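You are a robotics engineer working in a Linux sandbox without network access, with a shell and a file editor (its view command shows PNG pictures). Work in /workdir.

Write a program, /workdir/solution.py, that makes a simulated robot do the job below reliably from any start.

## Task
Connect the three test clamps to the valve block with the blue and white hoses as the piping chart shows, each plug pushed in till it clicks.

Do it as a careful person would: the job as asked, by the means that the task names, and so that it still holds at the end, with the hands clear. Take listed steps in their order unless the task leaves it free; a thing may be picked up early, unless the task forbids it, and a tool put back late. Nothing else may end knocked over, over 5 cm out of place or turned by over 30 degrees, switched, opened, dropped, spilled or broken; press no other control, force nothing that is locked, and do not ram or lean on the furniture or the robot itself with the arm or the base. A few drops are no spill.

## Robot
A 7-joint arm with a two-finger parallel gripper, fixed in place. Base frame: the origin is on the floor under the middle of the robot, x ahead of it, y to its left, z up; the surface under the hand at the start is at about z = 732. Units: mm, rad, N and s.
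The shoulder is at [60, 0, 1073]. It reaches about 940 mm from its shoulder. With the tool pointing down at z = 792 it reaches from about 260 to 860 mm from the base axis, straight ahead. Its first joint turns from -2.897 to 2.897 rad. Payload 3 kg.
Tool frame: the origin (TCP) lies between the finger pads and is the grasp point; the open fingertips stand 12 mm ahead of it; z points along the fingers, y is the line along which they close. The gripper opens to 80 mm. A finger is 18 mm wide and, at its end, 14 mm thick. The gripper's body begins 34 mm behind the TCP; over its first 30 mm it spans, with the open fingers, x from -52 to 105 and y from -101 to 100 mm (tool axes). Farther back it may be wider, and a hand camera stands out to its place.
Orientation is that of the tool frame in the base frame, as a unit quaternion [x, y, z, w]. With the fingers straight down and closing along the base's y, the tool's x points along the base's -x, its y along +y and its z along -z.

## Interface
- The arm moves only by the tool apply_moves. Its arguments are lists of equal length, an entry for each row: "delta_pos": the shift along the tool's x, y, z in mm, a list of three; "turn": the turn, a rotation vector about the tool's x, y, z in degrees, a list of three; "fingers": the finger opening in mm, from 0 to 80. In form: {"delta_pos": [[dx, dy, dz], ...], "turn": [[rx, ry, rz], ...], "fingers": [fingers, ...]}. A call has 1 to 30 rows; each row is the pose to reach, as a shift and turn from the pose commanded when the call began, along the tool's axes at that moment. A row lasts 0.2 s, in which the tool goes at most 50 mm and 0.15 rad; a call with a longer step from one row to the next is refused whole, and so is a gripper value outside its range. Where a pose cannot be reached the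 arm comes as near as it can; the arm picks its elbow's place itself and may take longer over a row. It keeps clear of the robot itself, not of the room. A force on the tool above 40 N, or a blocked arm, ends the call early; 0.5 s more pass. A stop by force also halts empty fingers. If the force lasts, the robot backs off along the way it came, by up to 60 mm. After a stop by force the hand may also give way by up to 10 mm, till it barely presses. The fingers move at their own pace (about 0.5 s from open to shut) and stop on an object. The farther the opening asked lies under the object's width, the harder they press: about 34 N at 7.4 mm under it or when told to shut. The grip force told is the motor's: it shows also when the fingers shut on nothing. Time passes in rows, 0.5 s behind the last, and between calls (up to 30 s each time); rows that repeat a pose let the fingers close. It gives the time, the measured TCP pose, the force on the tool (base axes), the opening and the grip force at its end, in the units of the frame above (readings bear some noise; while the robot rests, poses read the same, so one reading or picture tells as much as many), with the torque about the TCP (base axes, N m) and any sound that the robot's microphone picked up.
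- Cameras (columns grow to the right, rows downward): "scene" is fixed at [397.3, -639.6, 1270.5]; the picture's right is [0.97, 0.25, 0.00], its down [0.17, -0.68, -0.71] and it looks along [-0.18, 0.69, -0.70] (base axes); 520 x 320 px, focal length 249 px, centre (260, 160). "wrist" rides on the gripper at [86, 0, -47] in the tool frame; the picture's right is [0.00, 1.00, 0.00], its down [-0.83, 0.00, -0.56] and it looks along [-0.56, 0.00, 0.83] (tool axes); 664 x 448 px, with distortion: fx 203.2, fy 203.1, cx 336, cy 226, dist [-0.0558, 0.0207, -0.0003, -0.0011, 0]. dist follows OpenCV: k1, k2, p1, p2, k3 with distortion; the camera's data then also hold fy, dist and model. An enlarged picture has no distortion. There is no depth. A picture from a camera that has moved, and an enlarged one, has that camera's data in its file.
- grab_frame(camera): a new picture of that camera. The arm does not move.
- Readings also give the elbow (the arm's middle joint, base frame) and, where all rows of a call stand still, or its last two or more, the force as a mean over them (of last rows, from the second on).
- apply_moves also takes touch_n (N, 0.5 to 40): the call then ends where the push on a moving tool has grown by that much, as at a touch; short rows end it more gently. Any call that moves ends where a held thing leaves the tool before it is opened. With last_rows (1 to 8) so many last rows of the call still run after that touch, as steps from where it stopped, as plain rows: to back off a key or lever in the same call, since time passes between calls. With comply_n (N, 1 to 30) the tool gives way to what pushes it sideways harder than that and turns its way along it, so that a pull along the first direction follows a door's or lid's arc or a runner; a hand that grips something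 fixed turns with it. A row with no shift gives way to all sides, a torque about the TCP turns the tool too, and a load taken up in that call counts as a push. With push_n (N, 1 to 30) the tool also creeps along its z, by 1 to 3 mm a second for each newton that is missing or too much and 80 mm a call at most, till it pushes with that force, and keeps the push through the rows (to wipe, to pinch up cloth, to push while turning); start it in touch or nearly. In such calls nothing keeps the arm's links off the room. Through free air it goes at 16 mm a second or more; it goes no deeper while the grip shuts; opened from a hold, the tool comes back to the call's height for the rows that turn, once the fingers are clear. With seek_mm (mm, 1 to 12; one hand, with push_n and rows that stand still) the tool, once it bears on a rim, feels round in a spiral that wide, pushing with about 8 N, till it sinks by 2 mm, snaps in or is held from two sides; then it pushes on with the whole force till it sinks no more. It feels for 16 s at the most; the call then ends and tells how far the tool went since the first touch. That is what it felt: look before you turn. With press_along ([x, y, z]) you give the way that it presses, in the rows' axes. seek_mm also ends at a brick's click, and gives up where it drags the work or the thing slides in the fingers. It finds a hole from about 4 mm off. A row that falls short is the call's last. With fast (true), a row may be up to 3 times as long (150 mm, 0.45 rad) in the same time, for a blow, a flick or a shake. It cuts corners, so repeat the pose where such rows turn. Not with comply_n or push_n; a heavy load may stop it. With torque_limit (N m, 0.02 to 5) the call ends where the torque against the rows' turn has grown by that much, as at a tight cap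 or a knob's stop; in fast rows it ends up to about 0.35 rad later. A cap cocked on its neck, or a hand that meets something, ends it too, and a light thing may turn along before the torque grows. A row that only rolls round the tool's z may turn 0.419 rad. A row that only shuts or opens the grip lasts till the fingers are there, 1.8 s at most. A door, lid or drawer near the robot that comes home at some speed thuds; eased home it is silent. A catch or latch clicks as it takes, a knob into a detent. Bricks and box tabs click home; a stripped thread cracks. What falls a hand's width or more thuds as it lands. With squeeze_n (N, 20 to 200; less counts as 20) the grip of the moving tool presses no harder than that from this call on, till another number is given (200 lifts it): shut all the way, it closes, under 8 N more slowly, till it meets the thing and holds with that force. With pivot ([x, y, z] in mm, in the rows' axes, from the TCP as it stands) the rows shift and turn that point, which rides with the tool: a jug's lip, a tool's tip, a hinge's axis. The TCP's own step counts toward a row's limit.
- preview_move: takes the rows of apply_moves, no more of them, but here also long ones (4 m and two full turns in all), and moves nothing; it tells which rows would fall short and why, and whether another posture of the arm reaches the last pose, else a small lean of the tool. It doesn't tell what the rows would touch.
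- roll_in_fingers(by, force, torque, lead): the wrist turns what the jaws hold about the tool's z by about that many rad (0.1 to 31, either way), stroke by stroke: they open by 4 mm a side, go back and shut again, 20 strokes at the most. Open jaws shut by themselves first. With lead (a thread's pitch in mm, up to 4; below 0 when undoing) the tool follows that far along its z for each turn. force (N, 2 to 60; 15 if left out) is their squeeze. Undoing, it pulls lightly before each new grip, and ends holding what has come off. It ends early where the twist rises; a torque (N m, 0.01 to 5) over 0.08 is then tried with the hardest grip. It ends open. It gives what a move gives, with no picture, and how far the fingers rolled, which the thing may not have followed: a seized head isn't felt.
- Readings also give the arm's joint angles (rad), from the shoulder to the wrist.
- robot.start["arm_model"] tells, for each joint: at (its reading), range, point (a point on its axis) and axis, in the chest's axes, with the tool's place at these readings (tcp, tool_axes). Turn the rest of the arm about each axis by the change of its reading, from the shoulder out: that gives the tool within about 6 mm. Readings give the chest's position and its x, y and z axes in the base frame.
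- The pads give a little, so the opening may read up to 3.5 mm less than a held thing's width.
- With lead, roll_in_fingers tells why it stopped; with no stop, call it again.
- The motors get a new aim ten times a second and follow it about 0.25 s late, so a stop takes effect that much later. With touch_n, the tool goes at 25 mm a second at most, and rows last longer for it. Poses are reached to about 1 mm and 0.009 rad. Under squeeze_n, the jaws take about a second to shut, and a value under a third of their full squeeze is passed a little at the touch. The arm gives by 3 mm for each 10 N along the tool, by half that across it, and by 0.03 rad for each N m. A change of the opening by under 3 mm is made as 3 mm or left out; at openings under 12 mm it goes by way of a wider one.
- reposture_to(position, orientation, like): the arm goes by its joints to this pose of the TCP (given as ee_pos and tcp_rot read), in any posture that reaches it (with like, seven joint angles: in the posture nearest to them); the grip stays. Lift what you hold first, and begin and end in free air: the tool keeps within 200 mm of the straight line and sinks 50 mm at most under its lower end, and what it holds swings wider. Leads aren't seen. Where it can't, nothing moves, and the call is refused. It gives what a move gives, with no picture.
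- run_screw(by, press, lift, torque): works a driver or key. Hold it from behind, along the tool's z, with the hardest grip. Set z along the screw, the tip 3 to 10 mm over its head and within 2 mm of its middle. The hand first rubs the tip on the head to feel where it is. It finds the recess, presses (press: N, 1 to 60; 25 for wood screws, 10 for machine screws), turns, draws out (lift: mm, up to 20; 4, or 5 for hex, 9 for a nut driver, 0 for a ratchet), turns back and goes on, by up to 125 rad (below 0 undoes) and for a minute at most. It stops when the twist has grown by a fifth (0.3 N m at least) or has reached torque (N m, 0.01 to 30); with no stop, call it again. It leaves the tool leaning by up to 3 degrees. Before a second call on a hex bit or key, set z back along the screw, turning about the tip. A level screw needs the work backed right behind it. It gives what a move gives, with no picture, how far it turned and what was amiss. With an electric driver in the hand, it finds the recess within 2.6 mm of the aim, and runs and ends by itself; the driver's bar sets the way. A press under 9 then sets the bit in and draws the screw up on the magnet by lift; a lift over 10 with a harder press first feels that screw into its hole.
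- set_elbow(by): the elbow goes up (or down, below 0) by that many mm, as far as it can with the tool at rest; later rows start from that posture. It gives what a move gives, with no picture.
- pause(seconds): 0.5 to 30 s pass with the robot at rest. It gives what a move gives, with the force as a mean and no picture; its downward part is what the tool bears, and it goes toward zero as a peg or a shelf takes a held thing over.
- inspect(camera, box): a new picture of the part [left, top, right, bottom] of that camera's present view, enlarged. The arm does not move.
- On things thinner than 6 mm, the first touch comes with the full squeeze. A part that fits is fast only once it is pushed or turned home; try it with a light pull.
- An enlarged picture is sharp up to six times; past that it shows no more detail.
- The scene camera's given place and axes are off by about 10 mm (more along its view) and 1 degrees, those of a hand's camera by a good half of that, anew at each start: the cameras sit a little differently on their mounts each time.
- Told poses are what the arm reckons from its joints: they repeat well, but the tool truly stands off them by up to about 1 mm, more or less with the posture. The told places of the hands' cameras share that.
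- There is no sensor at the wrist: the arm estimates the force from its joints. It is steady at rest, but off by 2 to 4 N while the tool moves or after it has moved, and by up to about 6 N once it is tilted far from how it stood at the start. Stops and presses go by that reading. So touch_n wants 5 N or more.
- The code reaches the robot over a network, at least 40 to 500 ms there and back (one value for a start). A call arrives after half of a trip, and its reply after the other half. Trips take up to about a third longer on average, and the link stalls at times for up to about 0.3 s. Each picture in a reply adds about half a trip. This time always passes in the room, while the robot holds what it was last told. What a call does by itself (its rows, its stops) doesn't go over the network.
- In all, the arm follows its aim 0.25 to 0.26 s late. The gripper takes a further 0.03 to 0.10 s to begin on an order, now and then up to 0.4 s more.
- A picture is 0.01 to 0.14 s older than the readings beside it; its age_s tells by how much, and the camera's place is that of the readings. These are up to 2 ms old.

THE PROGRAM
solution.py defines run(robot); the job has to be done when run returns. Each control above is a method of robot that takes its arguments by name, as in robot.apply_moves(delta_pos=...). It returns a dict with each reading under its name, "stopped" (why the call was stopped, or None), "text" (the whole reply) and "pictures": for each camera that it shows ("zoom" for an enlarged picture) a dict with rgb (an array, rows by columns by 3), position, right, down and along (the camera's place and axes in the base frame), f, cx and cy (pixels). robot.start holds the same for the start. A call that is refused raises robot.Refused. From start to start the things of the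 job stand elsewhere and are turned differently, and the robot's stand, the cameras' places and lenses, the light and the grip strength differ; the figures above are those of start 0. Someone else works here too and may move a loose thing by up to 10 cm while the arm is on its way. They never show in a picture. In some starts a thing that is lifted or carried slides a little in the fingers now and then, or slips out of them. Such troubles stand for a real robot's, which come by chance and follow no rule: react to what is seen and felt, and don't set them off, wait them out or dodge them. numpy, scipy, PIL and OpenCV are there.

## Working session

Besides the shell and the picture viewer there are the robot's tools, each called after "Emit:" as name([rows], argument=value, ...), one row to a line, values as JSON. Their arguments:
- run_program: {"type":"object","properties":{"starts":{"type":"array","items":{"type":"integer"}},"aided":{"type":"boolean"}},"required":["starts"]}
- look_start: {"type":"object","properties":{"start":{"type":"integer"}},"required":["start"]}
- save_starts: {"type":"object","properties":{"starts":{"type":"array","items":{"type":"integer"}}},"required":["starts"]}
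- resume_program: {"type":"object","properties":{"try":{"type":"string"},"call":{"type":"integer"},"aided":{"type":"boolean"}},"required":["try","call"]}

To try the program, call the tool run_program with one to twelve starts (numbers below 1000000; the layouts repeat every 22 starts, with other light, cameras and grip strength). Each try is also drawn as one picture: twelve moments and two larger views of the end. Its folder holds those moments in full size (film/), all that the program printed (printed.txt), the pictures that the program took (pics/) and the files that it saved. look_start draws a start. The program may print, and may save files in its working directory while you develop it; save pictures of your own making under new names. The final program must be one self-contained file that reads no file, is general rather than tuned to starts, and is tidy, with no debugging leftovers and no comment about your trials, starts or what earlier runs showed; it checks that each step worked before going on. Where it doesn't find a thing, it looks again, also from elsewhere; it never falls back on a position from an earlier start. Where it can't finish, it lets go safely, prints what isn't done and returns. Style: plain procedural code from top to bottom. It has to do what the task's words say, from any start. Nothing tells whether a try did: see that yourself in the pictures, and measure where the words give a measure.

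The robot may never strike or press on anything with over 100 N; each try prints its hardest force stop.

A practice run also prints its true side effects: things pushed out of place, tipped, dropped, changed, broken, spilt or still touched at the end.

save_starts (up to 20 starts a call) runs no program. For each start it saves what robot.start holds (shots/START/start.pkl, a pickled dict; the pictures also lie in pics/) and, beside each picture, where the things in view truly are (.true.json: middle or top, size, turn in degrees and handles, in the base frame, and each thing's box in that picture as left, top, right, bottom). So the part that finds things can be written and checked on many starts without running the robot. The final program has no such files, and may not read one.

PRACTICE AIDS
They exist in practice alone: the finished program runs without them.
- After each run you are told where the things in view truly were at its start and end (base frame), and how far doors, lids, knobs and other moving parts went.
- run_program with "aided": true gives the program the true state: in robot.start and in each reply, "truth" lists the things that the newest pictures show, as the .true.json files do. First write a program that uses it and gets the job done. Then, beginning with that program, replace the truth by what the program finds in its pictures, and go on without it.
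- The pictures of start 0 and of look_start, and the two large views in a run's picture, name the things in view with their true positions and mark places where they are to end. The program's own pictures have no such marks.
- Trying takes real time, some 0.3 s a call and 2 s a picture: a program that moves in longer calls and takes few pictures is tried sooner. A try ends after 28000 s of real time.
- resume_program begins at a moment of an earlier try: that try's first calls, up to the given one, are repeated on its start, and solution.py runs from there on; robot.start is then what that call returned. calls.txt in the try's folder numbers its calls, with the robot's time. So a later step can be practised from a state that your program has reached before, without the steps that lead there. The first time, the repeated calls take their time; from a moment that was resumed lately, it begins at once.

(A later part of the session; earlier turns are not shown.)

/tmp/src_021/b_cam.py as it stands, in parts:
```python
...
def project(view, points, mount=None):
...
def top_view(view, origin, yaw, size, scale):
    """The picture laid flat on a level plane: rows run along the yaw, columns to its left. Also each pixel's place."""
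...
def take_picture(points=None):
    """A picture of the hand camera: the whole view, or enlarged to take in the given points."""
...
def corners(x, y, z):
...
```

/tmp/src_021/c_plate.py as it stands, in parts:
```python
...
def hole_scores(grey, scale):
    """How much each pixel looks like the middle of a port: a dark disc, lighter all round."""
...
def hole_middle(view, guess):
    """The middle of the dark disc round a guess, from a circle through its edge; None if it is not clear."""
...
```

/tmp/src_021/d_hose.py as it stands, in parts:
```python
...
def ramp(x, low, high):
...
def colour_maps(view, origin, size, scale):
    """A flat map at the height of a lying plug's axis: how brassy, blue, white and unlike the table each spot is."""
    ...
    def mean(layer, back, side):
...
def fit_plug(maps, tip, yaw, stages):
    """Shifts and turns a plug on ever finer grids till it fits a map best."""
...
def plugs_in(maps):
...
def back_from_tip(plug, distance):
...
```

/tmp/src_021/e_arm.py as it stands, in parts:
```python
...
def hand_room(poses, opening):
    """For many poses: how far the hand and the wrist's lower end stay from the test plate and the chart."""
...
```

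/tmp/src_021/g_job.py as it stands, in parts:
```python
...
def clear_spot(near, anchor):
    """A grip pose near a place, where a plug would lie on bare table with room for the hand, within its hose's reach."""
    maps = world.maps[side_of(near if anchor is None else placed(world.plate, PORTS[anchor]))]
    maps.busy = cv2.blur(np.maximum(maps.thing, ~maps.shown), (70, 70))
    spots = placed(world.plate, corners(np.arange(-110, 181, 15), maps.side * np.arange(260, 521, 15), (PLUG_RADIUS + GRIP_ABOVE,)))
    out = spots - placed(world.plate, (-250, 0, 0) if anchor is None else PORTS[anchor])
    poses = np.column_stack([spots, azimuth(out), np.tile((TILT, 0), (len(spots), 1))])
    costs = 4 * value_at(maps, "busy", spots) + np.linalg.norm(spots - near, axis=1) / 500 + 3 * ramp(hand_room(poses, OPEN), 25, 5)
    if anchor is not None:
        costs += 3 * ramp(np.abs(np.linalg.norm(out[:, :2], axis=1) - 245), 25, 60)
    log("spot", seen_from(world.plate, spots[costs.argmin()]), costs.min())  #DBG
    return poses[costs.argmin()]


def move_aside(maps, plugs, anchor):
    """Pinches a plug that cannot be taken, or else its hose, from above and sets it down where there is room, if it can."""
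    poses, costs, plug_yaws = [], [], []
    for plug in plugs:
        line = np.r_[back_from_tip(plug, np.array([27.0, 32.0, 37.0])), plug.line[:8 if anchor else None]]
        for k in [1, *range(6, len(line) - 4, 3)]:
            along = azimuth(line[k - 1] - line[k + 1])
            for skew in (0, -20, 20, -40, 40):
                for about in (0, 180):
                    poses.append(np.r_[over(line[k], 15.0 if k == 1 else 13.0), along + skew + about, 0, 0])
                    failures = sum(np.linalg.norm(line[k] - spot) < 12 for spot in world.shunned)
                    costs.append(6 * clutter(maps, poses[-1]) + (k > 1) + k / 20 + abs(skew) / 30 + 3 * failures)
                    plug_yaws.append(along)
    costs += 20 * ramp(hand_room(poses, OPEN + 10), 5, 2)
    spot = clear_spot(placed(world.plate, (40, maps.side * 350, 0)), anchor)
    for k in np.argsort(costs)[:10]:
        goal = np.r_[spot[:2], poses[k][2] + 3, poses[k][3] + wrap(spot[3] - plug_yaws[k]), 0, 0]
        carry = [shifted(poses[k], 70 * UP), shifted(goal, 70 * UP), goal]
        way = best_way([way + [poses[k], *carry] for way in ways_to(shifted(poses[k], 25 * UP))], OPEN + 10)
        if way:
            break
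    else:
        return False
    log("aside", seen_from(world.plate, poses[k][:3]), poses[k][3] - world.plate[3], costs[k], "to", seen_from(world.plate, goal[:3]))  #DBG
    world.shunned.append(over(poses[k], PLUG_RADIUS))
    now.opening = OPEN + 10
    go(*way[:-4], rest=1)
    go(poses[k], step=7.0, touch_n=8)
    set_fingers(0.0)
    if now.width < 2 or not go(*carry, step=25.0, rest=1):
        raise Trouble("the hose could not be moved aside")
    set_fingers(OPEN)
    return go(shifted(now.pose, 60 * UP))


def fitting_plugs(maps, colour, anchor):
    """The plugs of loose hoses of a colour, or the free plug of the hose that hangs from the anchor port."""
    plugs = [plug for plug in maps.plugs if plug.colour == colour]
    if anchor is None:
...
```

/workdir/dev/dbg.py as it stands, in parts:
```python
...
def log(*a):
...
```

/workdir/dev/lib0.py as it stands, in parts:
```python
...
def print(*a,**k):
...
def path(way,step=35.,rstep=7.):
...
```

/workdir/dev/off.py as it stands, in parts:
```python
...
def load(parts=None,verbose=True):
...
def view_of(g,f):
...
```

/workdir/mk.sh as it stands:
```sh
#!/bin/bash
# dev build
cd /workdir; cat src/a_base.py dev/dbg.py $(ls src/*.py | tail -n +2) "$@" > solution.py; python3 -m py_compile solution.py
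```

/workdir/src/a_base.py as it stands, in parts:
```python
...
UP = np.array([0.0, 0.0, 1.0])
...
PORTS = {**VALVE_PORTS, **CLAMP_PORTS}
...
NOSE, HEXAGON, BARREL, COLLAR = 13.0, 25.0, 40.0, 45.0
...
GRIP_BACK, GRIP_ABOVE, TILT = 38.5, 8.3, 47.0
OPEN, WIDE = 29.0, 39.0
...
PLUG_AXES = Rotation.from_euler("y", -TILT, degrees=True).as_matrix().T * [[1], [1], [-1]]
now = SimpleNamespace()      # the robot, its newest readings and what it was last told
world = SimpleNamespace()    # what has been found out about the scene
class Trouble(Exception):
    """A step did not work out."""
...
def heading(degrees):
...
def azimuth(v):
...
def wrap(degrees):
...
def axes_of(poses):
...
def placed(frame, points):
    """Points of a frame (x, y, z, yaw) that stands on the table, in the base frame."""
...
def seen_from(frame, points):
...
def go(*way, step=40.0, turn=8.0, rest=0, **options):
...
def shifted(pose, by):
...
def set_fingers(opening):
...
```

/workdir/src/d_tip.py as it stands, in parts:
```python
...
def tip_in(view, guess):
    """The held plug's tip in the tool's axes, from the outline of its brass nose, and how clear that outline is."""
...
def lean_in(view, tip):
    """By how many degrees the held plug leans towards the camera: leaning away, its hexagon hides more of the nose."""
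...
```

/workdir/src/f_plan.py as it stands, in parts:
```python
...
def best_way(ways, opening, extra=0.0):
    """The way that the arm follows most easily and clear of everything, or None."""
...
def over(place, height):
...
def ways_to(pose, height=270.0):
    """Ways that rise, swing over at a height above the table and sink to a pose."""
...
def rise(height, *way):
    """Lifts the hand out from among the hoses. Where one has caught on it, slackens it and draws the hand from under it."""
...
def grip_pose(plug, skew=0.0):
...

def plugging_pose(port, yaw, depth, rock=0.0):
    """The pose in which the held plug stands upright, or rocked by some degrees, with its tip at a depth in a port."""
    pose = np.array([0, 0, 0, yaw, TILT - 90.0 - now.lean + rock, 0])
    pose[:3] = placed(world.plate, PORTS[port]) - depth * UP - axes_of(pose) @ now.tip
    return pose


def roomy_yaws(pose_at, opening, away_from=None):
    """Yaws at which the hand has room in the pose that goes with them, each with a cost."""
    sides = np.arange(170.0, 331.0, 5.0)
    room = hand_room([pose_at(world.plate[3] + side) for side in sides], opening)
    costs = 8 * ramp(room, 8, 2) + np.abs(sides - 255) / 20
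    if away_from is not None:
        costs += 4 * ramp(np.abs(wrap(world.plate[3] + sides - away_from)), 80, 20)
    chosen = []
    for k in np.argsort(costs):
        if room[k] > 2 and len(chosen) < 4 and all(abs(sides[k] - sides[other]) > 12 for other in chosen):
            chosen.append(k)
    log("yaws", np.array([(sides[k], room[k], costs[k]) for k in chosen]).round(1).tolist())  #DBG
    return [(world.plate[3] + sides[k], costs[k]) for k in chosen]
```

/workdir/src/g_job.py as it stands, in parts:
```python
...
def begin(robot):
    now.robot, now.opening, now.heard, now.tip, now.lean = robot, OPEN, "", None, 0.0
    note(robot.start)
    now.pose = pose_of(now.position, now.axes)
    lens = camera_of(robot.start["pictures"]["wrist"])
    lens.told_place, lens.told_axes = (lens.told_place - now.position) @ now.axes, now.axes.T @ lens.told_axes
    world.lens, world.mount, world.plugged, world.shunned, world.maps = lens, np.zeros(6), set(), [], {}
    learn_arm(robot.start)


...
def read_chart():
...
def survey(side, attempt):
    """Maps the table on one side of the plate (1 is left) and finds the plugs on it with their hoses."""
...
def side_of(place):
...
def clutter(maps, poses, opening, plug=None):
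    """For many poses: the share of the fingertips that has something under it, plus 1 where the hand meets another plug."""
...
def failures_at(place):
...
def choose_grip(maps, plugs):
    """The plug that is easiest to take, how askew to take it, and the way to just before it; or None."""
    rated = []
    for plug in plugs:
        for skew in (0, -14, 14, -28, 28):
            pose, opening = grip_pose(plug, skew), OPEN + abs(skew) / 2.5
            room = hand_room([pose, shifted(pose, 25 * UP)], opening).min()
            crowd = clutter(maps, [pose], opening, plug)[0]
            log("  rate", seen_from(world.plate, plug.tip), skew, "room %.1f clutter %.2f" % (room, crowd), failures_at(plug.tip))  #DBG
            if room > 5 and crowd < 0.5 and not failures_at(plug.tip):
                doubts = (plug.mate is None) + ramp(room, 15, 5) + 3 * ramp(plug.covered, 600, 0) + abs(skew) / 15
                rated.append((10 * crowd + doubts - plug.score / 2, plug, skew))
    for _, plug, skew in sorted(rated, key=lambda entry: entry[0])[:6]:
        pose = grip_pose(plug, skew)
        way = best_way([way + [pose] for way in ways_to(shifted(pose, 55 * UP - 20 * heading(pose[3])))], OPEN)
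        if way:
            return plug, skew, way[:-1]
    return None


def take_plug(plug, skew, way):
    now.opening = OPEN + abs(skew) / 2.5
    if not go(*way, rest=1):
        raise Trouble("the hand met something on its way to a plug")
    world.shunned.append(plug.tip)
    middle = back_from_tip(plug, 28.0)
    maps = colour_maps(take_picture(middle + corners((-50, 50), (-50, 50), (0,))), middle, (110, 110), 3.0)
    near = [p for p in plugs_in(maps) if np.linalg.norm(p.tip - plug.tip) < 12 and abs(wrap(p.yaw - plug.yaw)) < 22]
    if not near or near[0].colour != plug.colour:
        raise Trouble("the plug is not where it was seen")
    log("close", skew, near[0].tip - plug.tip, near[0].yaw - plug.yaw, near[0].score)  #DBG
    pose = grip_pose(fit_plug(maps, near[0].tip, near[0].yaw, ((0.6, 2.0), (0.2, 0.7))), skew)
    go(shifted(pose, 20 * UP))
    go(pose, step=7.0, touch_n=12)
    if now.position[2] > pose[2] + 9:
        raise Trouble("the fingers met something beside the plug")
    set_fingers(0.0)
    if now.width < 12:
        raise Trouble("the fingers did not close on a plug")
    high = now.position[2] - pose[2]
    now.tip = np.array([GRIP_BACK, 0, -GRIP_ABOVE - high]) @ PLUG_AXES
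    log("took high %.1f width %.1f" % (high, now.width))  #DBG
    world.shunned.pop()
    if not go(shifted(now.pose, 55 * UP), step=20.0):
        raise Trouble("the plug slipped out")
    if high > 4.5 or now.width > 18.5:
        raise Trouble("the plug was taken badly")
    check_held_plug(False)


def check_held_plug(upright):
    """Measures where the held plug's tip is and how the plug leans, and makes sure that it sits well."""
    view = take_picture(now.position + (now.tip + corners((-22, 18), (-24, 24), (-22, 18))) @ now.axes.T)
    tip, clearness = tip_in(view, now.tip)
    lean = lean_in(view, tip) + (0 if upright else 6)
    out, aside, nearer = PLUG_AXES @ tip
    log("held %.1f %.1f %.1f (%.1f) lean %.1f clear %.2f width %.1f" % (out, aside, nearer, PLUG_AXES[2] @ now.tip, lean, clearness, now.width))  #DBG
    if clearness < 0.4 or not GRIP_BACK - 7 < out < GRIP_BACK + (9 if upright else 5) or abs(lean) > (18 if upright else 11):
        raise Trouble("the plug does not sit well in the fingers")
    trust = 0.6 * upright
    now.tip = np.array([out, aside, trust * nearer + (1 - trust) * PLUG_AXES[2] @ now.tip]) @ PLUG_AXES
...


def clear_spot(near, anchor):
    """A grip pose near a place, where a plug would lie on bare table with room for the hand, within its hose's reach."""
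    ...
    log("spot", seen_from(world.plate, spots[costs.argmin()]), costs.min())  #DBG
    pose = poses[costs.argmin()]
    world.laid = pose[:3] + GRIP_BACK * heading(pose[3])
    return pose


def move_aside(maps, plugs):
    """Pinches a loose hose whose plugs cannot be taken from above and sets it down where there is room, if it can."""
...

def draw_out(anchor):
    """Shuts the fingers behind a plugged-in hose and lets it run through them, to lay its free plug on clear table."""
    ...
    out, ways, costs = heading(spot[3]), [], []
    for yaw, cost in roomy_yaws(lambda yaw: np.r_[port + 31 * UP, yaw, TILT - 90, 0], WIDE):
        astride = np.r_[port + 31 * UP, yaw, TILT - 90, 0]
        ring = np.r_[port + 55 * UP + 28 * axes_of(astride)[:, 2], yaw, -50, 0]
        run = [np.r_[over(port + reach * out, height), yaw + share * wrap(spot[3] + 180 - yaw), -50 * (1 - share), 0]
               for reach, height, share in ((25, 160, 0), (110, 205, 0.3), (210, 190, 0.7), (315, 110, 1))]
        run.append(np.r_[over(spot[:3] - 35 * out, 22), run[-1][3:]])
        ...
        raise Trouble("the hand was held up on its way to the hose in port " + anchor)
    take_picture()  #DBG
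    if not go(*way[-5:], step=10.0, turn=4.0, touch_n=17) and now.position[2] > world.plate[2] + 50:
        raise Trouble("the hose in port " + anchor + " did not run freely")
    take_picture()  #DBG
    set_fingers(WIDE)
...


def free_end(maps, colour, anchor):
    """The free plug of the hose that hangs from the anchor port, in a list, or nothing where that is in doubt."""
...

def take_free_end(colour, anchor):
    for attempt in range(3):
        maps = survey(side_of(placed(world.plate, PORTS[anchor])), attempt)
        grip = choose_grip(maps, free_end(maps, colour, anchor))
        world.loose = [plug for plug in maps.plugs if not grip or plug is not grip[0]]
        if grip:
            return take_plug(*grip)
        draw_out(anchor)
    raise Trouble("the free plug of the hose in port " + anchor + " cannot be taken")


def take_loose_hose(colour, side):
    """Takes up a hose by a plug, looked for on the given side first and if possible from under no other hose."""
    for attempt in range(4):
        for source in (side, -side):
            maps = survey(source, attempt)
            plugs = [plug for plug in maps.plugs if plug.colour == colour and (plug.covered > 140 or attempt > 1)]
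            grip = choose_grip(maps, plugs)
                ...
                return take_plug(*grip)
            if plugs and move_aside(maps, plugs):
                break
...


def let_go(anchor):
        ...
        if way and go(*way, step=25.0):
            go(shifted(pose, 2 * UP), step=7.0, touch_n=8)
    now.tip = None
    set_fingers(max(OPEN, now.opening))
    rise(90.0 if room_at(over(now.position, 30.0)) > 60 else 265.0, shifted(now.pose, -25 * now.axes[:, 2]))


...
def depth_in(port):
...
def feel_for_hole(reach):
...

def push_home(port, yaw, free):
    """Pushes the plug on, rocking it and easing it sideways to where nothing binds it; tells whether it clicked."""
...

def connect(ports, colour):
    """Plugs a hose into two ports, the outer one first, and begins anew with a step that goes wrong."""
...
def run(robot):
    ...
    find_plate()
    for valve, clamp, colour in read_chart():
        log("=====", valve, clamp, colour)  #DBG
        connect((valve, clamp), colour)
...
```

View /workdir/v/a.png

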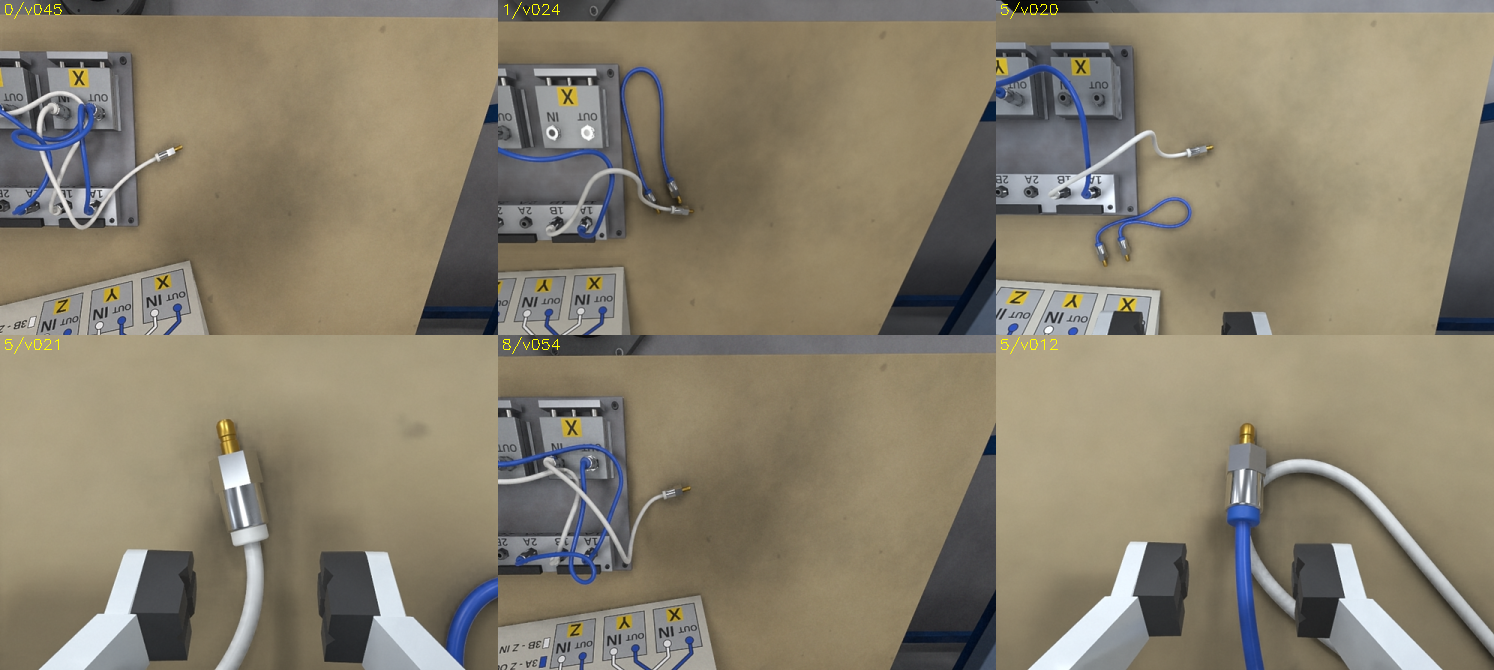

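```bash
cd /workdir && python3 dev/mv.py v/a.png 4 0.55 runs/026_start8/v048.pkl runs/026_start8/v053.pkl runs/026_start0/v044.pkl runs/026_start8/v031.pkl runs/026_start0/v018.pkl runs/026_start1/v014.pkl runs/026_start5/v014.pkl runs/026_start8/v050.pkl; python3 dev/lg.py 026_start8 48 48 f | cut -c1-200 | sed 's/q \[.*//' ; cat > dev/t12.py <<'E'
import sys; sys.path.insert(0,'dev'); from off import *
g=load(); globals().update(g)
v=view_of(g,'runs/026_start5/v021.pkl')
mid=placed(world.plate,(-5.34+6,313.07-27,8))
m=colour_maps(v,mid,(110,110),3.0)
for p in plugs_in(m): print(seen_from(world.plate,p.tip),p.yaw-world.plate[3],p.score,p.colour)
view_of(g,'runs/026_start8/v048.pkl')
now.tip=np.array([39,0,-9])@PLUG_AXES; now.lean=0
for port in ('X OUT','X IN'):
  s=np.arange(150,341,10.)
  print(port,[(int(a),round(float(r))) for a,r in zip(s,hand_room([plugging_pose(port,world.plate[3]+a,14) for a in s],15))])
E
python3 dev/t12.py
```

```text
#48 t=621.5
held 40.2 0.0 -10.9 (-8.9) lean 4.3 clear 0.80 width 14.4
send 7 t 624.4 to [534.45 83.35 830.74 249.83 -45.3 0. ] err [ 0.35 -0.35 -0.44] F [0.42 1.04 2.33] w 14.4 
send 4 t 626.0 to [534.45 83.35 816.74 249.83 -45.3 0. ] err [ 0.35 0.55 12.06] F [-0.7 0.5 3.1] w 14.4 
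depth -4.1
seek 633.0 [0. 0. 0.] [-1.22 1.13 7.98] : [4.53, -1.04] | the tool went since the first touch: [-0.9, -1.9, -5.4] | chest position: [-0.1, -0.1, 1073.2] | chest axes: [[1.0, 0.0, 0.0], [0.0, 1.0, 0.0]
depth 2.6 moved [2.02 0.15]
send 6 t 635.1 to [ 533.9 81.4 809.24 -110.17 -45.3 0. ] err [ 0.5 0.5 10.16] F [-4.94 3.23 28.26] w 14.4 
depth 5.2 [-5. 2. 26.] rock 0 torque -0.18
send 3 t 636.6 to [ 532.37 82.03 809.61 -110.17 -45.3 0. ] err [ 1.83 -0.03 9.59] F [-2.82 2.65 27.57] w 14.4 
depth 5.4 [-3. 2. 25.] rock 0 torque -0.15
send 3 t 638.1 to [ 531.44 82.49 809.7 -110.17 -45.3 0. ] err [ 2.16 -0.69 9.4 ] F [ 0.64 2.29 27.11] w 14.4 
send 2 t 639.4 to [ 532.41 85.12 810.43 -110.17 -41.3 0. ] err [ 2.19 -1.22 8.87] F [-1.2 0.2 24.3] w 14.4 
send 4 t 641.1 to [ 530.58 80.14 808.88 -110.17 -48.94 0. ] err [2.62 0.26 9.42] F [ 1.3 3.9 25.1] w 14.4 
send 4 t 642.8 to [ 531.44 82.49 809.7 -110.17 -45.3 0. ] err [ 2.16 -0.89 8.9 ] F [ 1.22 1.23 23.44] w 14.4 
depth 5.9 [ 1. 0. 21.] rock 4 torque -0.16
send 3 t 644.3 to [ 531.67 82.54 808.15 -110.17 -45.3 0. ] err [ 2.03 -0.84 10.35] F [ 0.04 0.75 26.48] w 14.4 
send 2 t 645.5 to [ 532.64 85.17 808.87 -110.17 -41.3 0. ] err [ 2.16 -0.17 9.53] F [ 0.5 1.3 24. ] w 14.4 
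send 4 t 647.2 to [ 530.81 80.19 807.32 -110.17 -48.94 0. ] err [2.89 1.11 9.28] F [ 2.4 5.2 24.3] w 14.2 
send 4 t 648.9 to [ 531.67 82.54 808.15 -110.17 -45.3 0. ] err [2.33 0.16 9.15] F [-0.05 3.35 23.79] w 14.2 
depth 7.2 [-0. 2. 21.] rock 4 torque -0.17
send 3 t 650.4 to [ 531.54 83.2 806.73 -110.17 -45.3 0. ] err [ 2.56 -0.2 10.47] F [ 1.12 2.9 26.03] w 14.2 
send 4 t 652.5 to [ 533.48 88.5 807.98 -110.17 -37.3 0. ] err [ 0.62 -2.7 1.72] F [ 2.3 -0.1 0.8] w 0.0 
send 6 t 654.6 to [ 530.67 80.85 805.91 -110.17 -48.94 0. ] err [0.93 2.15 4.09] F [ 2.7 7.3 14.3] w 0.0 
send 4 t 656.3 to [ 531.54 83.2 806.73 -110.17 -45.3 0. ] err [-0.04 0.5 0.37] F [1.14 1.95 3.55] w 0.0 
depth 17.6 [1. 1. 1.] rock 8 torque -0.42
send 1 t 657.4 to [ 531.5 83.7 807.1 -110.17 -45.3 0. ] err [0. 0.2 0.5] F [0.5 1.4 3.1] w 0.0 
send 10 t 662.0 to [ 531.5 83.7 890.97 -110.17 -45.3 0. ] err [-0.1 0. -0.87] F [ 1.1 1.3 -1.2] w 0.0 
[-17.52 307.54   8.  ] 116.98246312274172 3.307869 white
X OUT [(150, 0), (160, -1), (170, -2), (180, -2), (190, -2), (200, -1), (210, 0), (220, 0), (230, 0), (240, 0), (250, -1), (260, -3), (270, -6), (280, -3), (290, -1), (300, 0), (310, 0), (320, 0), (330, -1), (340, -1)]
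X IN [(150, 8), (160, 10), (170, 10), (180, 10), (190, 10), (200, 4), (210, 4), (220, 4), (230, 4), (240, 6), (250, 8), (260, -3), (270, -6), (280, -3), (290, 8), (300, 6), (310, 4), (320, 4), (330, 3), (340, 1)]
```

View /workdir/v/a.png

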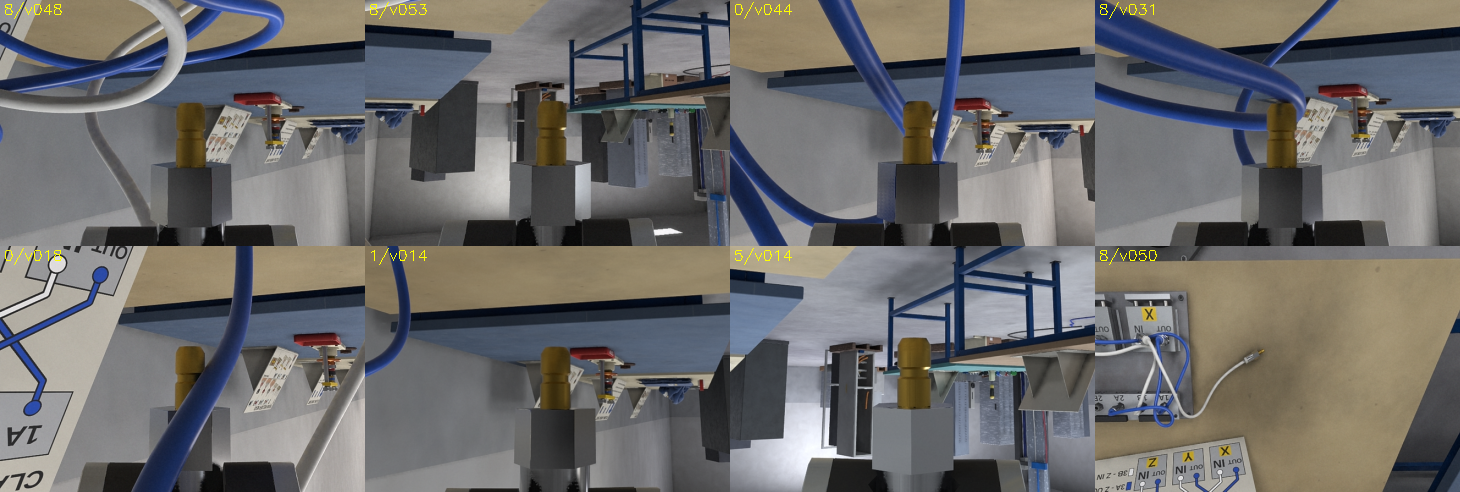

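```bash
cd /workdir && cat > dev/t13.py <<'E'
import sys,re,glob; sys.path.insert(0,'dev'); from off import *
g=load(verbose=False); globals().update(g)
rows=[]
num=lambda s:[float(x) for x in re.findall(r'-?\d+\.?\d*',s)]
for run in sys.argv[1:]:
  for d in sorted(glob.glob(f'runs/{run}_*')):
    L=open(d+'/log.txt').read().split('\n'); pic=0; took=None; lying=None; up=None; first=None
    for l in L:
        if l.startswith('picture'): pic=int(l.split()[1])
        if l.startswith('took'): took=num(l); lying=up=None
        if l.startswith('held') and took:
            if lying is None: lying=pic
            elif up is None: up=pic; 
            else: up=pic
        if l.startswith('send') and 'snap' in l and up:
            to=np.array(num(l.split('to')[1].split('err')[0])); err=np.array(num(l.split('err')[1].split('F')[0])); F=np.array(num(l.split('F')[1].split('w')[0]))
            ms=[]
            for p in (lying,up):
                v=view_of(g,f'{d}/v{p:03d}.pkl'); guess=np.array([GRIP_BACK,0,-GRIP_ABOVE-took[0]])@PLUG_AXES
                t,c=tip_in(v,guess); ms.append((*(PLUG_AXES@t),lean_in(v,t)))
            pos=to[:3]+err; ports=placed(world.plate,list(PORTS.values())); port=ports[np.linalg.norm((ports-pos)[:,:2],axis=1).argmin()]
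            ax=axes_of(to); tip=np.r_[port[:2],pos[2]]-pos; 
            out=ms[1][0]; # tip on the port axis at this 'out'
            A=PLUG_AXES@ax.T; z=(out-A[0]@tip)/A[0,2]; tr=A@(tip+z*UP)
            rows.append((tr[2],tr[1]-ms[1][1],-GRIP_ABOVE-took[0],ms[0][2],ms[0][3]+6,ms[1][2],ms[1][3],to[4]+43,took[1],F@heading(to[3]),port[2]-pos[2]-z))
            if abs(tr[2]-rows[-1][2])>3.5: print(d[5:],up,np.array(rows[-1]).round(1))
            up=None
R=np.array(rows); np.save('/tmp/R.npy',R); print(len(R),'mean',R.mean(0).round(1),'sd',R.std(0).round(1))
y=R[:,0]
for cols in ([2],[3],[5],[2,5],[2,5,6],[2,3,5],[2,3,5,6],[2,3,4,5,6],[2,3,4,5,6,9]):
    X=np.c_[R[:,cols],np.ones(len(R))]; c=np.linalg.lstsq(X,y,rcond=None)[0]; r=y-X@c; print(cols,c.round(2),'sd %.2f max %.1f'%(r.std(),abs(r).max()))
r=y-(.6*R[:,5]+.4*R[:,2]); print('now',r.mean(),r.std(),abs(r).max())
E
python3 dev/t13.py 018 019 020 021 026
```

```text
018_start1 15 [ -6.8   0.7 -10.8   2.7   7.4  -2.8   7.9   0.   15.4  -2.1  14.6]
021_start8 10 [-13.7  -1.1  -9.4  -5.4   3.1 -11.4   9.3   0.   14.4  -0.8  15.5]
021_start8 42 [-12.8   0.   -7.7  -3.7   9.6 -13.7   3.6   0.   14.6  -0.3  15.1]
026_start0 27 [-1.5 -0.3 -8.5  5.3  7.4  1.5  6.4 -4.5 16.4  0.8 15. ]
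026_start5 15 [ 2.5  0.1 -7.1  6.4  6.   2.9  5.  -5.6 15.   1.1 14. ]
61 mean [-8.3  0.1 -7.9 -2.8 -0.1 -8.2  1.  -0.4 14.6 -0.2 14.9] sd [2.4 0.6 1.5 2.6 3.3 3.4 3.2 1.1 0.4 1.4 0.7]
[2] [ 0.86 -1.49] sd 2.05 max 10.1
[3] [ 0.77 -6.14] sd 1.35 max 3.8
[5] [ 0.61 -3.29] sd 1.30 max 4.1
[2, 5] [ 0.36  0.54 -0.96] sd 1.20 max 4.5
[2, 5, 6] [ 0.47  0.57  0.17 -0.01] sd 1.10 max 4.3
[2, 3, 5] [ 0.22  0.36  0.36 -2.61] sd 1.04 max 3.3
[2, 3, 5, 6] [ 0.29  0.29  0.41  0.07 -1.87] sd 1.03 max 3.5
[2, 3, 4, 5, 6] [ 0.27  0.25 -0.09  0.46  0.15 -1.86] sd 1.00 max 3.8
[2, 3, 4, 5, 6, 9] [ 0.28  0.26 -0.09  0.45  0.14  0.11 -1.77] sd 0.99 max 3.7
now -0.18594310561165048 1.2233890490545567 3.6336140934897405
```

```bash
cd /workdir && cp -r src /tmp/src_026 && python3 - <<'E'
import re
def sub(f,a,b):
    s=open(f).read(); assert s.count(a)==1,(f,a,s.count(a)); open(f,'w').write(s.replace(a,b))
G='src/g_job.py'; F='src/f_plan.py'
sub(G,'''world.lens, world.mount, world.plugged, world.shunned, world.maps = lens, np.zeros(6), set(), [], {}''',
 '''world.lens, world.mount, world.maps = lens, np.zeros(6), {}
    world.plugged, world.shunned, world.loose, world.lines = set(), [], [], []''')
# close look: follow a plug that has moved
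sub(G,'''    world.shunned.append(plug.tip)
    middle = back_from_tip(plug, 28.0)
    maps = colour_maps(take_picture(middle + corners((-50, 50), (-50, 50), (0,))), middle, (110, 110), 3.0)
    near = [p for p in plugs_in(maps) if np.linalg.norm(p.tip - plug.tip) < 12 and abs(wrap(p.yaw - plug.yaw)) < 22]
    if not near or near[0].colour != plug.colour:
        raise Trouble("the plug is not where it was seen")
    log("close", skew, near[0].tip - plug.tip, near[0].yaw - plug.yaw, near[0].score)  #DBG
    pose = grip_pose(fit_plug(maps, near[0].tip, near[0].yaw, ((0.6, 2.0), (0.2, 0.7))), skew)
    go(shifted(pose, 20 * UP))
''','''    world.shunned.append(plug.tip)
    for _ in range(3):
        seen, plug = plug, look_closely(plug)
        pose = grip_pose(plug, skew)
        if hand_room([pose], now.opening)[0] < 0:
            raise Trouble("the plug has moved to where the hand has no room")
        if np.linalg.norm(pose[:3] - grip_pose(seen, skew)[:3]) < 5 and abs(wrap(plug.yaw - seen.yaw)) < 10:
            break
        go(before(pose, 35.0), rest=1)
    go(shifted(pose, 20 * UP))
''')
sub(G,'''def take_plug(plug, skew, way):''','''def look_closely(plug):
    middle = back_from_tip(plug, 28.0)
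    maps = colour_maps(take_picture(middle + corners((-55, 55), (-55, 55), (0,))), middle, (130, 130), 3.0)
    alike = [p for p in plugs_in(maps) if p.colour == plug.colour and abs(wrap(p.yaw - plug.yaw)) < 40]
    gaps = [np.linalg.norm(back_from_tip(p, 28.0) - middle) for p in alike]
    if min(gaps, default=99) > 25:
        raise Trouble("the plug is not where it was seen")
    found = alike[np.argmin(gaps)]
    log("close", found.tip - plug.tip, found.yaw - plug.yaw, found.score)  #DBG
    return fit_plug(maps, found.tip, found.yaw, ((0.6, 2.0), (0.2, 0.7)))


def take_plug(plug, skew, way):''')
sub(G,'''ways_to(shifted(pose, 55 * UP - 20 * heading(pose[3])))]''','''ways_to(before(pose, 55.0))]''')
sub(F,'''def plugging_pose(''','''def before(pose, height):
    """The pose from which the camera sees the plug that a grip pose would take."""
    return shifted(pose, height * UP - 20 * heading(pose[3]))


def plugging_pose(''')
# held plug
s=open(G).read()
a=s.index('def check_held_plug'); b=s.index('def clear_spot')
s=s[:a]+'''def plug_sits_well(upright):
    """Measures where the held plug's tip is and how the plug leans; tells whether it can be plugged in like that."""
    view = take_picture(now.position + (now.tip + corners((-22, 18), (-24, 24), (-22, 18))) @ now.axes.T)
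    tip, clearness = tip_in(view, now.tip)
    lean = lean_in(view, tip) + (0 if upright else 6)
    out, aside, nearer = PLUG_AXES @ tip
    log("held %.1f %.1f %.1f (%.1f) lean %.1f clear %.2f width %.1f" % (out, aside, nearer, PLUG_AXES[2] @ now.tip, lean, clearness, now.width))  #DBG
    if clearness < 0.4 or not GRIP_BACK - 7 < out < GRIP_BACK + (9 if upright else 5) or abs(lean) > (18 if upright else 11):
        return False
    change = nearer - (0 if upright else 5) - PLUG_AXES[2] @ now.tip
    change -= np.clip(change * (0.45 if upright else 0.6), -2.5, 2.5)    # the camera judges distance only roughly
    now.tip = np.array([out, aside, PLUG_AXES[2] @ now.tip + change]) @ PLUG_AXES
    now.lean = np.sign(lean) * max(abs(lean) - 2, 0)
    return True


'''+s[b:]
s=s.replace('''    if high > 4.5 or now.width > 18.5:
        raise Trouble("the plug was taken badly")
    check_held_plug(False)
''','''    if high > 4.5 or now.width > 18.5 or not plug_sits_well(False):
        raise Trouble("the plug was taken badly")
''')
a=s.index('def move_aside'); b=s.index('def draw_out')
s=s[:a]+'''def move_aside(maps, plugs, anchor):
    """Pinches a hose from above whose plugs cannot be taken as they lie, and sets it down where there is room, if it can."""
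    poses, costs, plug_yaws = [], [], []
    for plug in plugs:
        line = np.r_[back_from_tip(plug, np.array([27.0, 32.0, 37.0])), plug.line]
        for k in [1, *range(6, len(line) - 4 if anchor is None else 7, 3)]:
            along = azimuth(line[k - 1] - line[k + 1])
            skews, backwards = np.array([0, -20, 20, -40, 40] * 2), np.repeat((0, 1), 5)
            pinches = [np.r_[over(line[k], 15.0 if k == 1 else 13.0), yaw, 0, 0] for yaw in along + skews + 180 * backwards]
            costs += list(6 * clutter(maps, pinches, WIDE, plug) + (k > 1) + k / 20 + np.abs(skews) / 30
                          + 3 * failures_at(line[k]) + 2 * backwards * (anchor is not None))
            poses, plug_yaws = poses + pinches, plug_yaws + [along] * len(pinches)
    costs += 20 * ramp(hand_room(poses, WIDE), 5, 2)
    spot = clear_spot(placed(world.plate, (40, maps.side * 350, 0)), anchor)
    lift = (70 if anchor is None else 35) * UP
    for k in np.argsort(costs)[:10]:
        goal = np.r_[spot[:2], poses[k][2] + 3, poses[k][3] + wrap(spot[3] - plug_yaws[k]), 0, 0]
        carry = [shifted(poses[k], lift), shifted(goal, lift), goal]
        way = best_way([way + [poses[k], *carry] for way in ways_to(shifted(poses[k], 25 * UP))], WIDE)
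        if way:
            break
    else:
        return False
    log("aside", seen_from(world.plate, poses[k][:3]), poses[k][3] - world.plate[3], costs[k], "to", seen_from(world.plate, goal[:3]))  #DBG
    world.shunned.append(poses[k][:3])
    now.opening = WIDE
    if not go(*way[:-4], rest=1):
        raise Trouble("the hand met something on its way to a hose")
    go(poses[k], step=7.0, touch_n=8)
    set_fingers(0.0)
    if now.width < 2 or not go(*carry, step=25.0, rest=1, **({} if anchor is None else {"touch_n": 14})):
        raise Trouble("the hose could not be moved aside")
    world.laid = spot[:3] + GRIP_BACK * heading(spot[3])
    set_fingers(OPEN)
    return go(shifted(now.pose, 60 * UP))


'''+s[b:]
s=s.replace('''    pose = poses[costs.argmin()]
    world.laid = pose[:3] + GRIP_BACK * heading(pose[3])
    return pose
''','''    return poses[costs.argmin()]
''')
s=s.replace('''    for yaw, cost in roomy_yaws(lambda yaw: np.r_[port + 31 * UP, yaw, TILT - 90, 0], WIDE):
        astride = np.r_[port + 31 * UP, yaw, TILT - 90, 0]
        ring = np.r_[port + 55 * UP + 28 * axes_of(astride)[:, 2], yaw, -50, 0]
        run = [np.r_[over(port + reach * out, height), yaw + share * wrap(spot[3] + 180 - yaw), -50 * (1 - share), 0]
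''','''    for yaw, cost in roomy_yaws(lambda yaw: np.r_[port + 36 * UP + 19 * heading(yaw + 180), yaw, -46, 0], WIDE):
        astride = np.r_[port + 36 * UP, yaw, -46, 0]
        ring = shifted(astride, 19 * heading(yaw + 180))
        run = [np.r_[over(port + reach * out, height), yaw + share * wrap(spot[3] + 180 - yaw), -46 * (1 - share), 0]
''')
s=s.replace('''    take_picture()  #DBG
    set_fingers(WIDE)
''','''    take_picture()  #DBG
    world.laid = spot[:3] + GRIP_BACK * out
    set_fingers(WIDE)
''')
a=s.index('def take_free_end'); b=s.index('def take_loose_hose')
s=s[:a]+'''def take_free_end(colour, anchor):
    for attempt in range(4):
        maps = survey(side_of(placed(world.plate, PORTS[anchor])), attempt)
        plugs = free_end(maps, colour, anchor)
        if plugs:
            world.loose = [plug for plug in maps.plugs if plug is not plugs[0]]
            grip = choose_grip(maps, plugs)
            if grip:
                return take_plug(*grip)
            if attempt != 2 and move_aside(maps, plugs, anchor):
                continue
        if plugs or attempt % 2:
            draw_out(anchor)
    raise Trouble("the free plug of the hose in port " + anchor + " cannot be taken")


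'''+s[b:]
s=s.replace("if plugs and move_aside(maps, plugs):","if plugs and move_aside(maps, plugs, None):")
s=s.replace('''            go(shifted(pose, 2 * UP), step=7.0, touch_n=8)
    now.tip = None''','''            go(shifted(pose, 2 * UP), step=7.0, touch_n=8)
        world.laid = now.position + now.axes @ now.tip
    now.tip = None''')
a=s.index('def push_home'); b=s.index('def connect')
s=s[:a]+'''def tilt_to_spare(port, yaw):
    """By how many degrees the hand may sink backwards while the plug goes in."""
    tilts = np.arange(0, 12.5, 0.5)
    room = hand_room([plugging_pose(port, yaw, NOSE + 2, now.lean - tilt) for tilt in tilts], 15.0)
    return 0.5 * np.count_nonzero(np.minimum.accumulate(room)[1:] > 1)


def push_home(port, yaw, free):
    """Pushes the plug on till it clicks, rocking it and easing it sideways to where nothing binds it."""
    offset, aim = (now.position - plugging_pose(port, yaw, 0.0)[:3]) * (1, 1, 0), 15.5
    lowest = now.lean - tilt_to_spare(port, yaw)
    for rock in (0, 0, 0, 4, 4, 7, 7):
        for angle in (0, rock, max(-rock, lowest), 0) if rock else (0,):
            if not go(shifted(plugging_pose(port, yaw, aim, angle), offset), step=4.0, turn=2.0, rest=2 * (angle == 0)):
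                return
            if clicked():
                log("depth %.1f" % depth_in(port), (now.force - free).round(), "at rock", angle, now.heard)  #DBG
                go(shifted(plugging_pose(port, yaw, depth_in(port) + 5.0, angle), offset))
                return
        push = now.force - free
        log("depth %.1f" % depth_in(port), push.round(), "rock", rock, "torque", np.array(now.reply["ft_torque"]) @ heading(yaw + 90))  #DBG
        if depth_in(port) > 14:
            return
        offset[:2] += np.clip(push[:2] / 3.5, -2, 2)
        aim += np.clip((25 - push[2]) / 2.5, -1.5, 3.0)


def clicked():
    return "snap" in now.heard or "click" in now.heard


def plug_in(port):
    yaw = now.pose[3]
    for reach in (3.5, 5.0, 6.0):
        if not plug_sits_well(True):
            rise(290.0)
            if not plug_sits_well(True):
                raise Trouble("the plug does not sit well in the fingers")
        if now.lean > tilt_to_spare(port, yaw) + 3:
            raise Trouble("the plug has shifted in the fingers")
        now.lean, now.heard = min(now.lean, tilt_to_spare(port, yaw)), ""
        if not go(*[plugging_pose(port, yaw, depth) for depth in (-25.0, -15.0, -6.0)], step=25.0, rest=2):
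            raise Trouble("the plug was held up or lost over port " + port)
        free = now.force
        go(plugging_pose(port, yaw, 8.0), step=4.0, touch_n=7)
        if depth_in(port) < -1.5:    # other hoses bear up the hand
            free = now.force
            go(plugging_pose(port, yaw, 8.0), step=4.0, touch_n=8)
        log("depth %.1f" % depth_in(port))  #DBG
        if -5.0 < depth_in(port) < 2.5:
            feel_for_hole(reach)
            log("depth %.1f" % depth_in(port), "moved", (now.position - plugging_pose(port, yaw, 7.0)[:3]) @ np.c_[heading(yaw), heading(yaw + 90)])  #DBG
        if 2.5 <= depth_in(port) < 12.0:
            push_home(port, yaw, free)
        go(np.r_[now.position, now.pose[3:]])
        if clicked():
            break
        if now.width < 8:
            raise Trouble("the plug slipped out over port " + port)
        rise(170.0)
    else:
        raise Trouble("the plug did not click into port " + port)
    world.plugged.add(port)
    now.tip, world.shunned = None, []
    set_fingers(OPEN)
    rise(265.0, shifted(now.pose, -75 * now.axes[:, 2]))


'''+s[b:]
s=s.replace('''    for valve, clamp, colour in read_chart():
''','''    world.lines = read_chart()
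    for valve, clamp, colour in world.lines:
''')
open(G,'w').write(s)
sub(F,'''    sides = np.arange(170.0, 331.0, 5.0)
    room = hand_room([pose_at(world.plate[3] + side) for side in sides], opening)
    costs = 8 * ramp(room, 8, 2) + np.abs(sides - 255) / 20
''','''    sides = np.arange(160.0, 331.0, 5.0)
    poses = np.array([pose_at(world.plate[3] + side) for side in sides])
    room = hand_room(poses, opening)
    hoses = [np.linspace(PORTS[a], PORTS[b], 12) for a, b, _ in world.lines if {a, b} <= world.plugged]
    camera = seen_from(world.plate, poses[:, :3] + 85 * heading(poses[:, 3]))
    gaps = KDTree(np.vstack(hoses + [np.full((1, 3), 1e3)])[:, :2]).query(camera[:, :2])[0]
    costs = 8 * ramp(room, 8, 2) + 5 * ramp(gaps, 80, 25) + np.abs(sides - 255) / 30
''')
sub(F,"len(chosen) < 4","len(chosen) < 5")
E
./mk.sh; cat > dev/t12.py <<'E'
import sys; sys.path.insert(0,'dev'); from off import *
g=load(); globals().update(g)
view_of(g,'runs/026_start8/v048.pkl')
now.tip=np.array([39,0,-8])@PLUG_AXES; now.lean=0
world.lines=[('1A','Y OUT',0),('1B','Y IN',0),('2A','X OUT',0),('2B','X IN',0),('3A','Z OUT',0),('3B','Z IN',0)]
world.plugged=set()
for a,b,_ in world.lines:
  for k,port in enumerate(sorted((a,b),key=lambda p:-abs(PORTS[p][1]))):
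    print(port,end=' '); y=roomy_yaws(lambda yaw: plugging_pose(port,yaw,14),OPEN,None if k else world.plate[3]+90*np.sign(PORTS[port][1])); print('    spare',tilt_to_spare(port,y[0][0])); world.plugged.add(port)
    if k==0: p=placed(world.plate,PORTS[port]); print('    draw',end=' '); roomy_yaws(lambda yaw: np.r_[p + 36 * UP + 19 * heading(yaw + 180), yaw, -46, 0], WIDE)
E
python3 dev/t12.py
```

```text
1A yaws [[255.0, 8.9, 0.0], [240.0, 10.1, 0.5], [300.0, 10.1, 1.5], [315.0, 10.1, 2.0], [330.0, 10.8, 2.5]]
    spare 3.5
    draw yaws [[250.0, 8.6, 0.2], [235.0, 9.4, 0.7], [220.0, 10.0, 1.2], [205.0, 8.6, 1.7], [310.0, 10.0, 1.8]]
Y OUT yaws [[255.0, 7.9, 0.2], [240.0, 9.1, 0.5], [225.0, 9.7, 1.0], [285.0, 7.9, 1.2], [300.0, 10.8, 1.5]]
    spare 3.5
1B yaws [[255.0, 8.9, 0.0], [240.0, 10.1, 0.9], [300.0, 10.1, 1.5], [315.0, 10.1, 2.0], [330.0, 10.1, 2.5]]
    spare 3.5
    draw yaws [[265.0, 5.4, 3.8], [165.0, 8.1, 8.0], [180.0, 5.5, 10.8], [195.0, 3.2, 13.4]]
Y IN yaws [[255.0, 7.9, 0.2], [240.0, 9.1, 0.5], [225.0, 9.1, 1.0], [285.0, 7.9, 1.2], [300.0, 10.8, 1.5]]
    spare 3.5
X OUT yaws [[225.0, 9.7, 1.0], [195.0, 10.5, 2.0], [240.0, 9.1, 2.3], [180.0, 11.5, 2.5], [165.0, 10.7, 3.3]]
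    spare 5.0
    draw yaws [[230.0, 10.0, 0.9], [215.0, 9.4, 1.3], [200.0, 8.6, 1.8], [245.0, 8.6, 1.8], [185.0, 9.8, 2.3]]
2A yaws [[255.0, 8.9, 0.0], [300.0, 10.1, 1.5], [315.0, 10.1, 2.0], [330.0, 10.1, 2.5], [225.0, 11.0, 3.3]]
    spare 3.5
X IN yaws [[195.0, 9.7, 2.0], [180.0, 10.5, 2.5], [245.0, 7.8, 4.1], [165.0, 6.8, 4.9], [290.0, 8.7, 6.2]]
    spare 12.0
    draw yaws [[170.0, 9.1, 3.3], [185.0, 4.9, 6.4]]
2B yaws [[255.0, 8.9, 0.0], [300.0, 10.1, 1.5], [315.0, 10.1, 2.0], [330.0, 10.1, 2.5], [225.0, 6.4, 3.2]]
    spare 3.5
Z OUT yaws [[190.0, 10.9, 2.2], [175.0, 11.2, 2.7], [205.0, 10.6, 2.7], [220.0, 10.5, 3.2], [235.0, 11.1, 3.7]]
    spare 12.0
    draw yaws [[255.0, 8.8, 0.0], [240.0, 8.9, 0.5], [270.0, 10.5, 0.5], [225.0, 10.8, 1.0], [285.0, 8.8, 1.0]]
3A yaws [[255.0, 10.1, 0.0], [270.0, 10.1, 0.5], [235.0, 10.1, 0.7], [285.0, 10.1, 1.0], [300.0, 10.1, 1.5]]
    spare 12.0
Z IN yaws [[190.0, 9.8, 2.2], [175.0, 10.1, 2.7], [205.0, 10.3, 2.7], [220.0, 11.4, 3.2], [235.0, 11.1, 3.7]]
    spare 12.0
    draw yaws [[265.0, 8.3, 0.3], [170.0, 9.1, 3.3], [280.0, 5.0, 4.8], [185.0, 4.9, 6.4]]
3B yaws [[255.0, 10.1, 0.0], [270.0, 10.1, 0.5], [235.0, 10.1, 0.7], [285.0, 10.1, 1.0], [215.0, 10.5, 1.3]]
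    spare 12.0
```

```bash
cd /workdir && python3 - <<'E'
def sub(f,a,b):
    s=open(f).read(); assert s.count(a)==1,(f,a,s.count(a)); open(f,'w').write(s.replace(a,b))
F='src/f_plan.py'
sub(F,'''    costs = 8 * ramp(room, 8, 2) + 5 * ramp(gaps, 80, 25) + np.abs(sides - 255) / 30
''','''    costs = 8 * ramp(room, 8, 2) + 5 * ramp(gaps, 80, 25) + np.abs(sides - 255) / 30
    costs += 2 * ramp(hand_room(poses - (0, 0, 0, 0, 6, 0), opening), 3, -2)
''')
E
./mk.sh; python3 dev/t12.py | grep -v draw
```

```text
1A yaws [[245.0, 10.1, 0.3], [230.0, 10.3, 0.8], [300.0, 10.1, 1.5], [315.0, 10.1, 2.0], [330.0, 10.8, 2.5]]
    spare 12.0
Y OUT yaws [[290.0, 10.3, 1.2], [220.0, 10.5, 1.3], [305.0, 11.1, 1.7], [205.0, 10.6, 1.7], [235.0, 9.1, 1.7]]
    spare 12.0
1B yaws [[245.0, 10.1, 0.3], [300.0, 10.1, 1.5], [315.0, 10.1, 2.0], [330.0, 10.1, 2.5], [230.0, 10.3, 2.7]]
    spare 12.0
Y IN yaws [[290.0, 10.3, 1.2], [205.0, 10.3, 1.7], [305.0, 11.1, 1.7], [255.0, 7.9, 2.1], [190.0, 9.8, 2.2]]
    spare 12.0
X OUT yaws [[220.0, 10.5, 1.3], [195.0, 10.5, 2.0], [180.0, 11.5, 2.5], [235.0, 9.1, 2.8], [165.0, 10.7, 3.3]]
    spare 10.0
2A yaws [[245.0, 10.1, 0.3], [300.0, 10.1, 1.5], [315.0, 10.1, 2.0], [330.0, 10.1, 2.5], [225.0, 11.0, 3.3]]
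    spare 12.0
X IN yaws [[195.0, 9.7, 2.0], [180.0, 10.5, 2.5], [165.0, 6.8, 4.9], [245.0, 7.8, 6.0], [290.0, 8.7, 6.2]]
    spare 12.0
2B yaws [[245.0, 10.1, 0.3], [300.0, 10.1, 1.5], [315.0, 10.1, 2.0], [330.0, 10.1, 2.5], [225.0, 6.4, 3.2]]
    spare 12.0
Z OUT yaws [[190.0, 10.9, 2.2], [175.0, 11.2, 2.7], [205.0, 10.6, 2.7], [220.0, 10.5, 3.3], [235.0, 11.1, 3.7]]
    spare 12.0
3A yaws [[255.0, 10.1, 0.0], [270.0, 10.1, 0.5], [235.0, 10.1, 0.7], [285.0, 10.1, 1.0], [300.0, 10.1, 1.5]]
    spare 12.0
Z IN yaws [[190.0, 9.8, 2.2], [175.0, 10.1, 2.7], [205.0, 10.3, 2.7], [220.0, 11.4, 3.2], [235.0, 11.1, 3.7]]
    spare 12.0
3B yaws [[255.0, 10.1, 0.0], [270.0, 10.1, 0.5], [235.0, 10.1, 0.7], [285.0, 10.1, 1.0], [215.0, 10.5, 1.3]]
    spare 12.0
```

```bash
cd /workdir && cat >> src/c_plate.py <<'E'


def shows_hole(view, port):
    """Whether a picture shows the dark hole of a port, so that there is no plug in it."""
    flat, places = top_view(view, placed(world.plate, PORTS[port]), 0.0, (17, 17), 3.0)
    score, places = hole_scores(flat.mean(-1), 3.0)[19:32, 19:32], places[19:32, 19:32]
    return score.max() > 0.25 and hole_middle(view, places.reshape(-1, 3)[score.argmax()]) is not None
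E
cat > dev/t14.py <<'E'
import sys,re,glob; sys.path.insert(0,'dev'); from off import *
g=load(verbose=False); globals().update(g)
st={True:[],False:[]}
for d in sorted(glob.glob('runs/026_*')+glob.glob('runs/018_*')):
  seen=set()
  for f in sorted(glob.glob(d+'/v*.pkl'))[5:]:
    v=view_of(g,f)
    if v.told_place[2]<1100 or v.told_axes[2,2]>-.8: continue
    key=(len(world.plugged),round(v.told_place[1]/50))
    if key in seen: continue
    seen.add(key)
    for name,p in PORTS.items():
        px=project(v,placed(world.plate,p))
        if not(20<px[0]<v.rgb.shape[1]-20 and 20<px[1]<v.rgb.shape[0]-20): continue
        flat, places = top_view(v, placed(world.plate, p), 0.0, (17, 17), 3.0); s=hole_scores(flat.mean(-1), 3.0)[19:32, 19:32].max()
        h=shows_hole(v,name); st[name in world.plugged].append((s,h))
        if h and name in world.plugged: print('false',f,name,s)
for k in st: a=np.array(st[k]); print(k,len(a),'holes',a[:,1].sum(),np.percentile(a[:,0],[5,25,50,75,95,100]).round(2))
E
python3 dev/t14.py
```

```text
True 177 holes 0.0 [0.   0.   0.07 0.18 0.38 0.8 ]
False 236 holes 114.0 [0.25 0.77 0.8  0.8  0.8  0.8 ]
```

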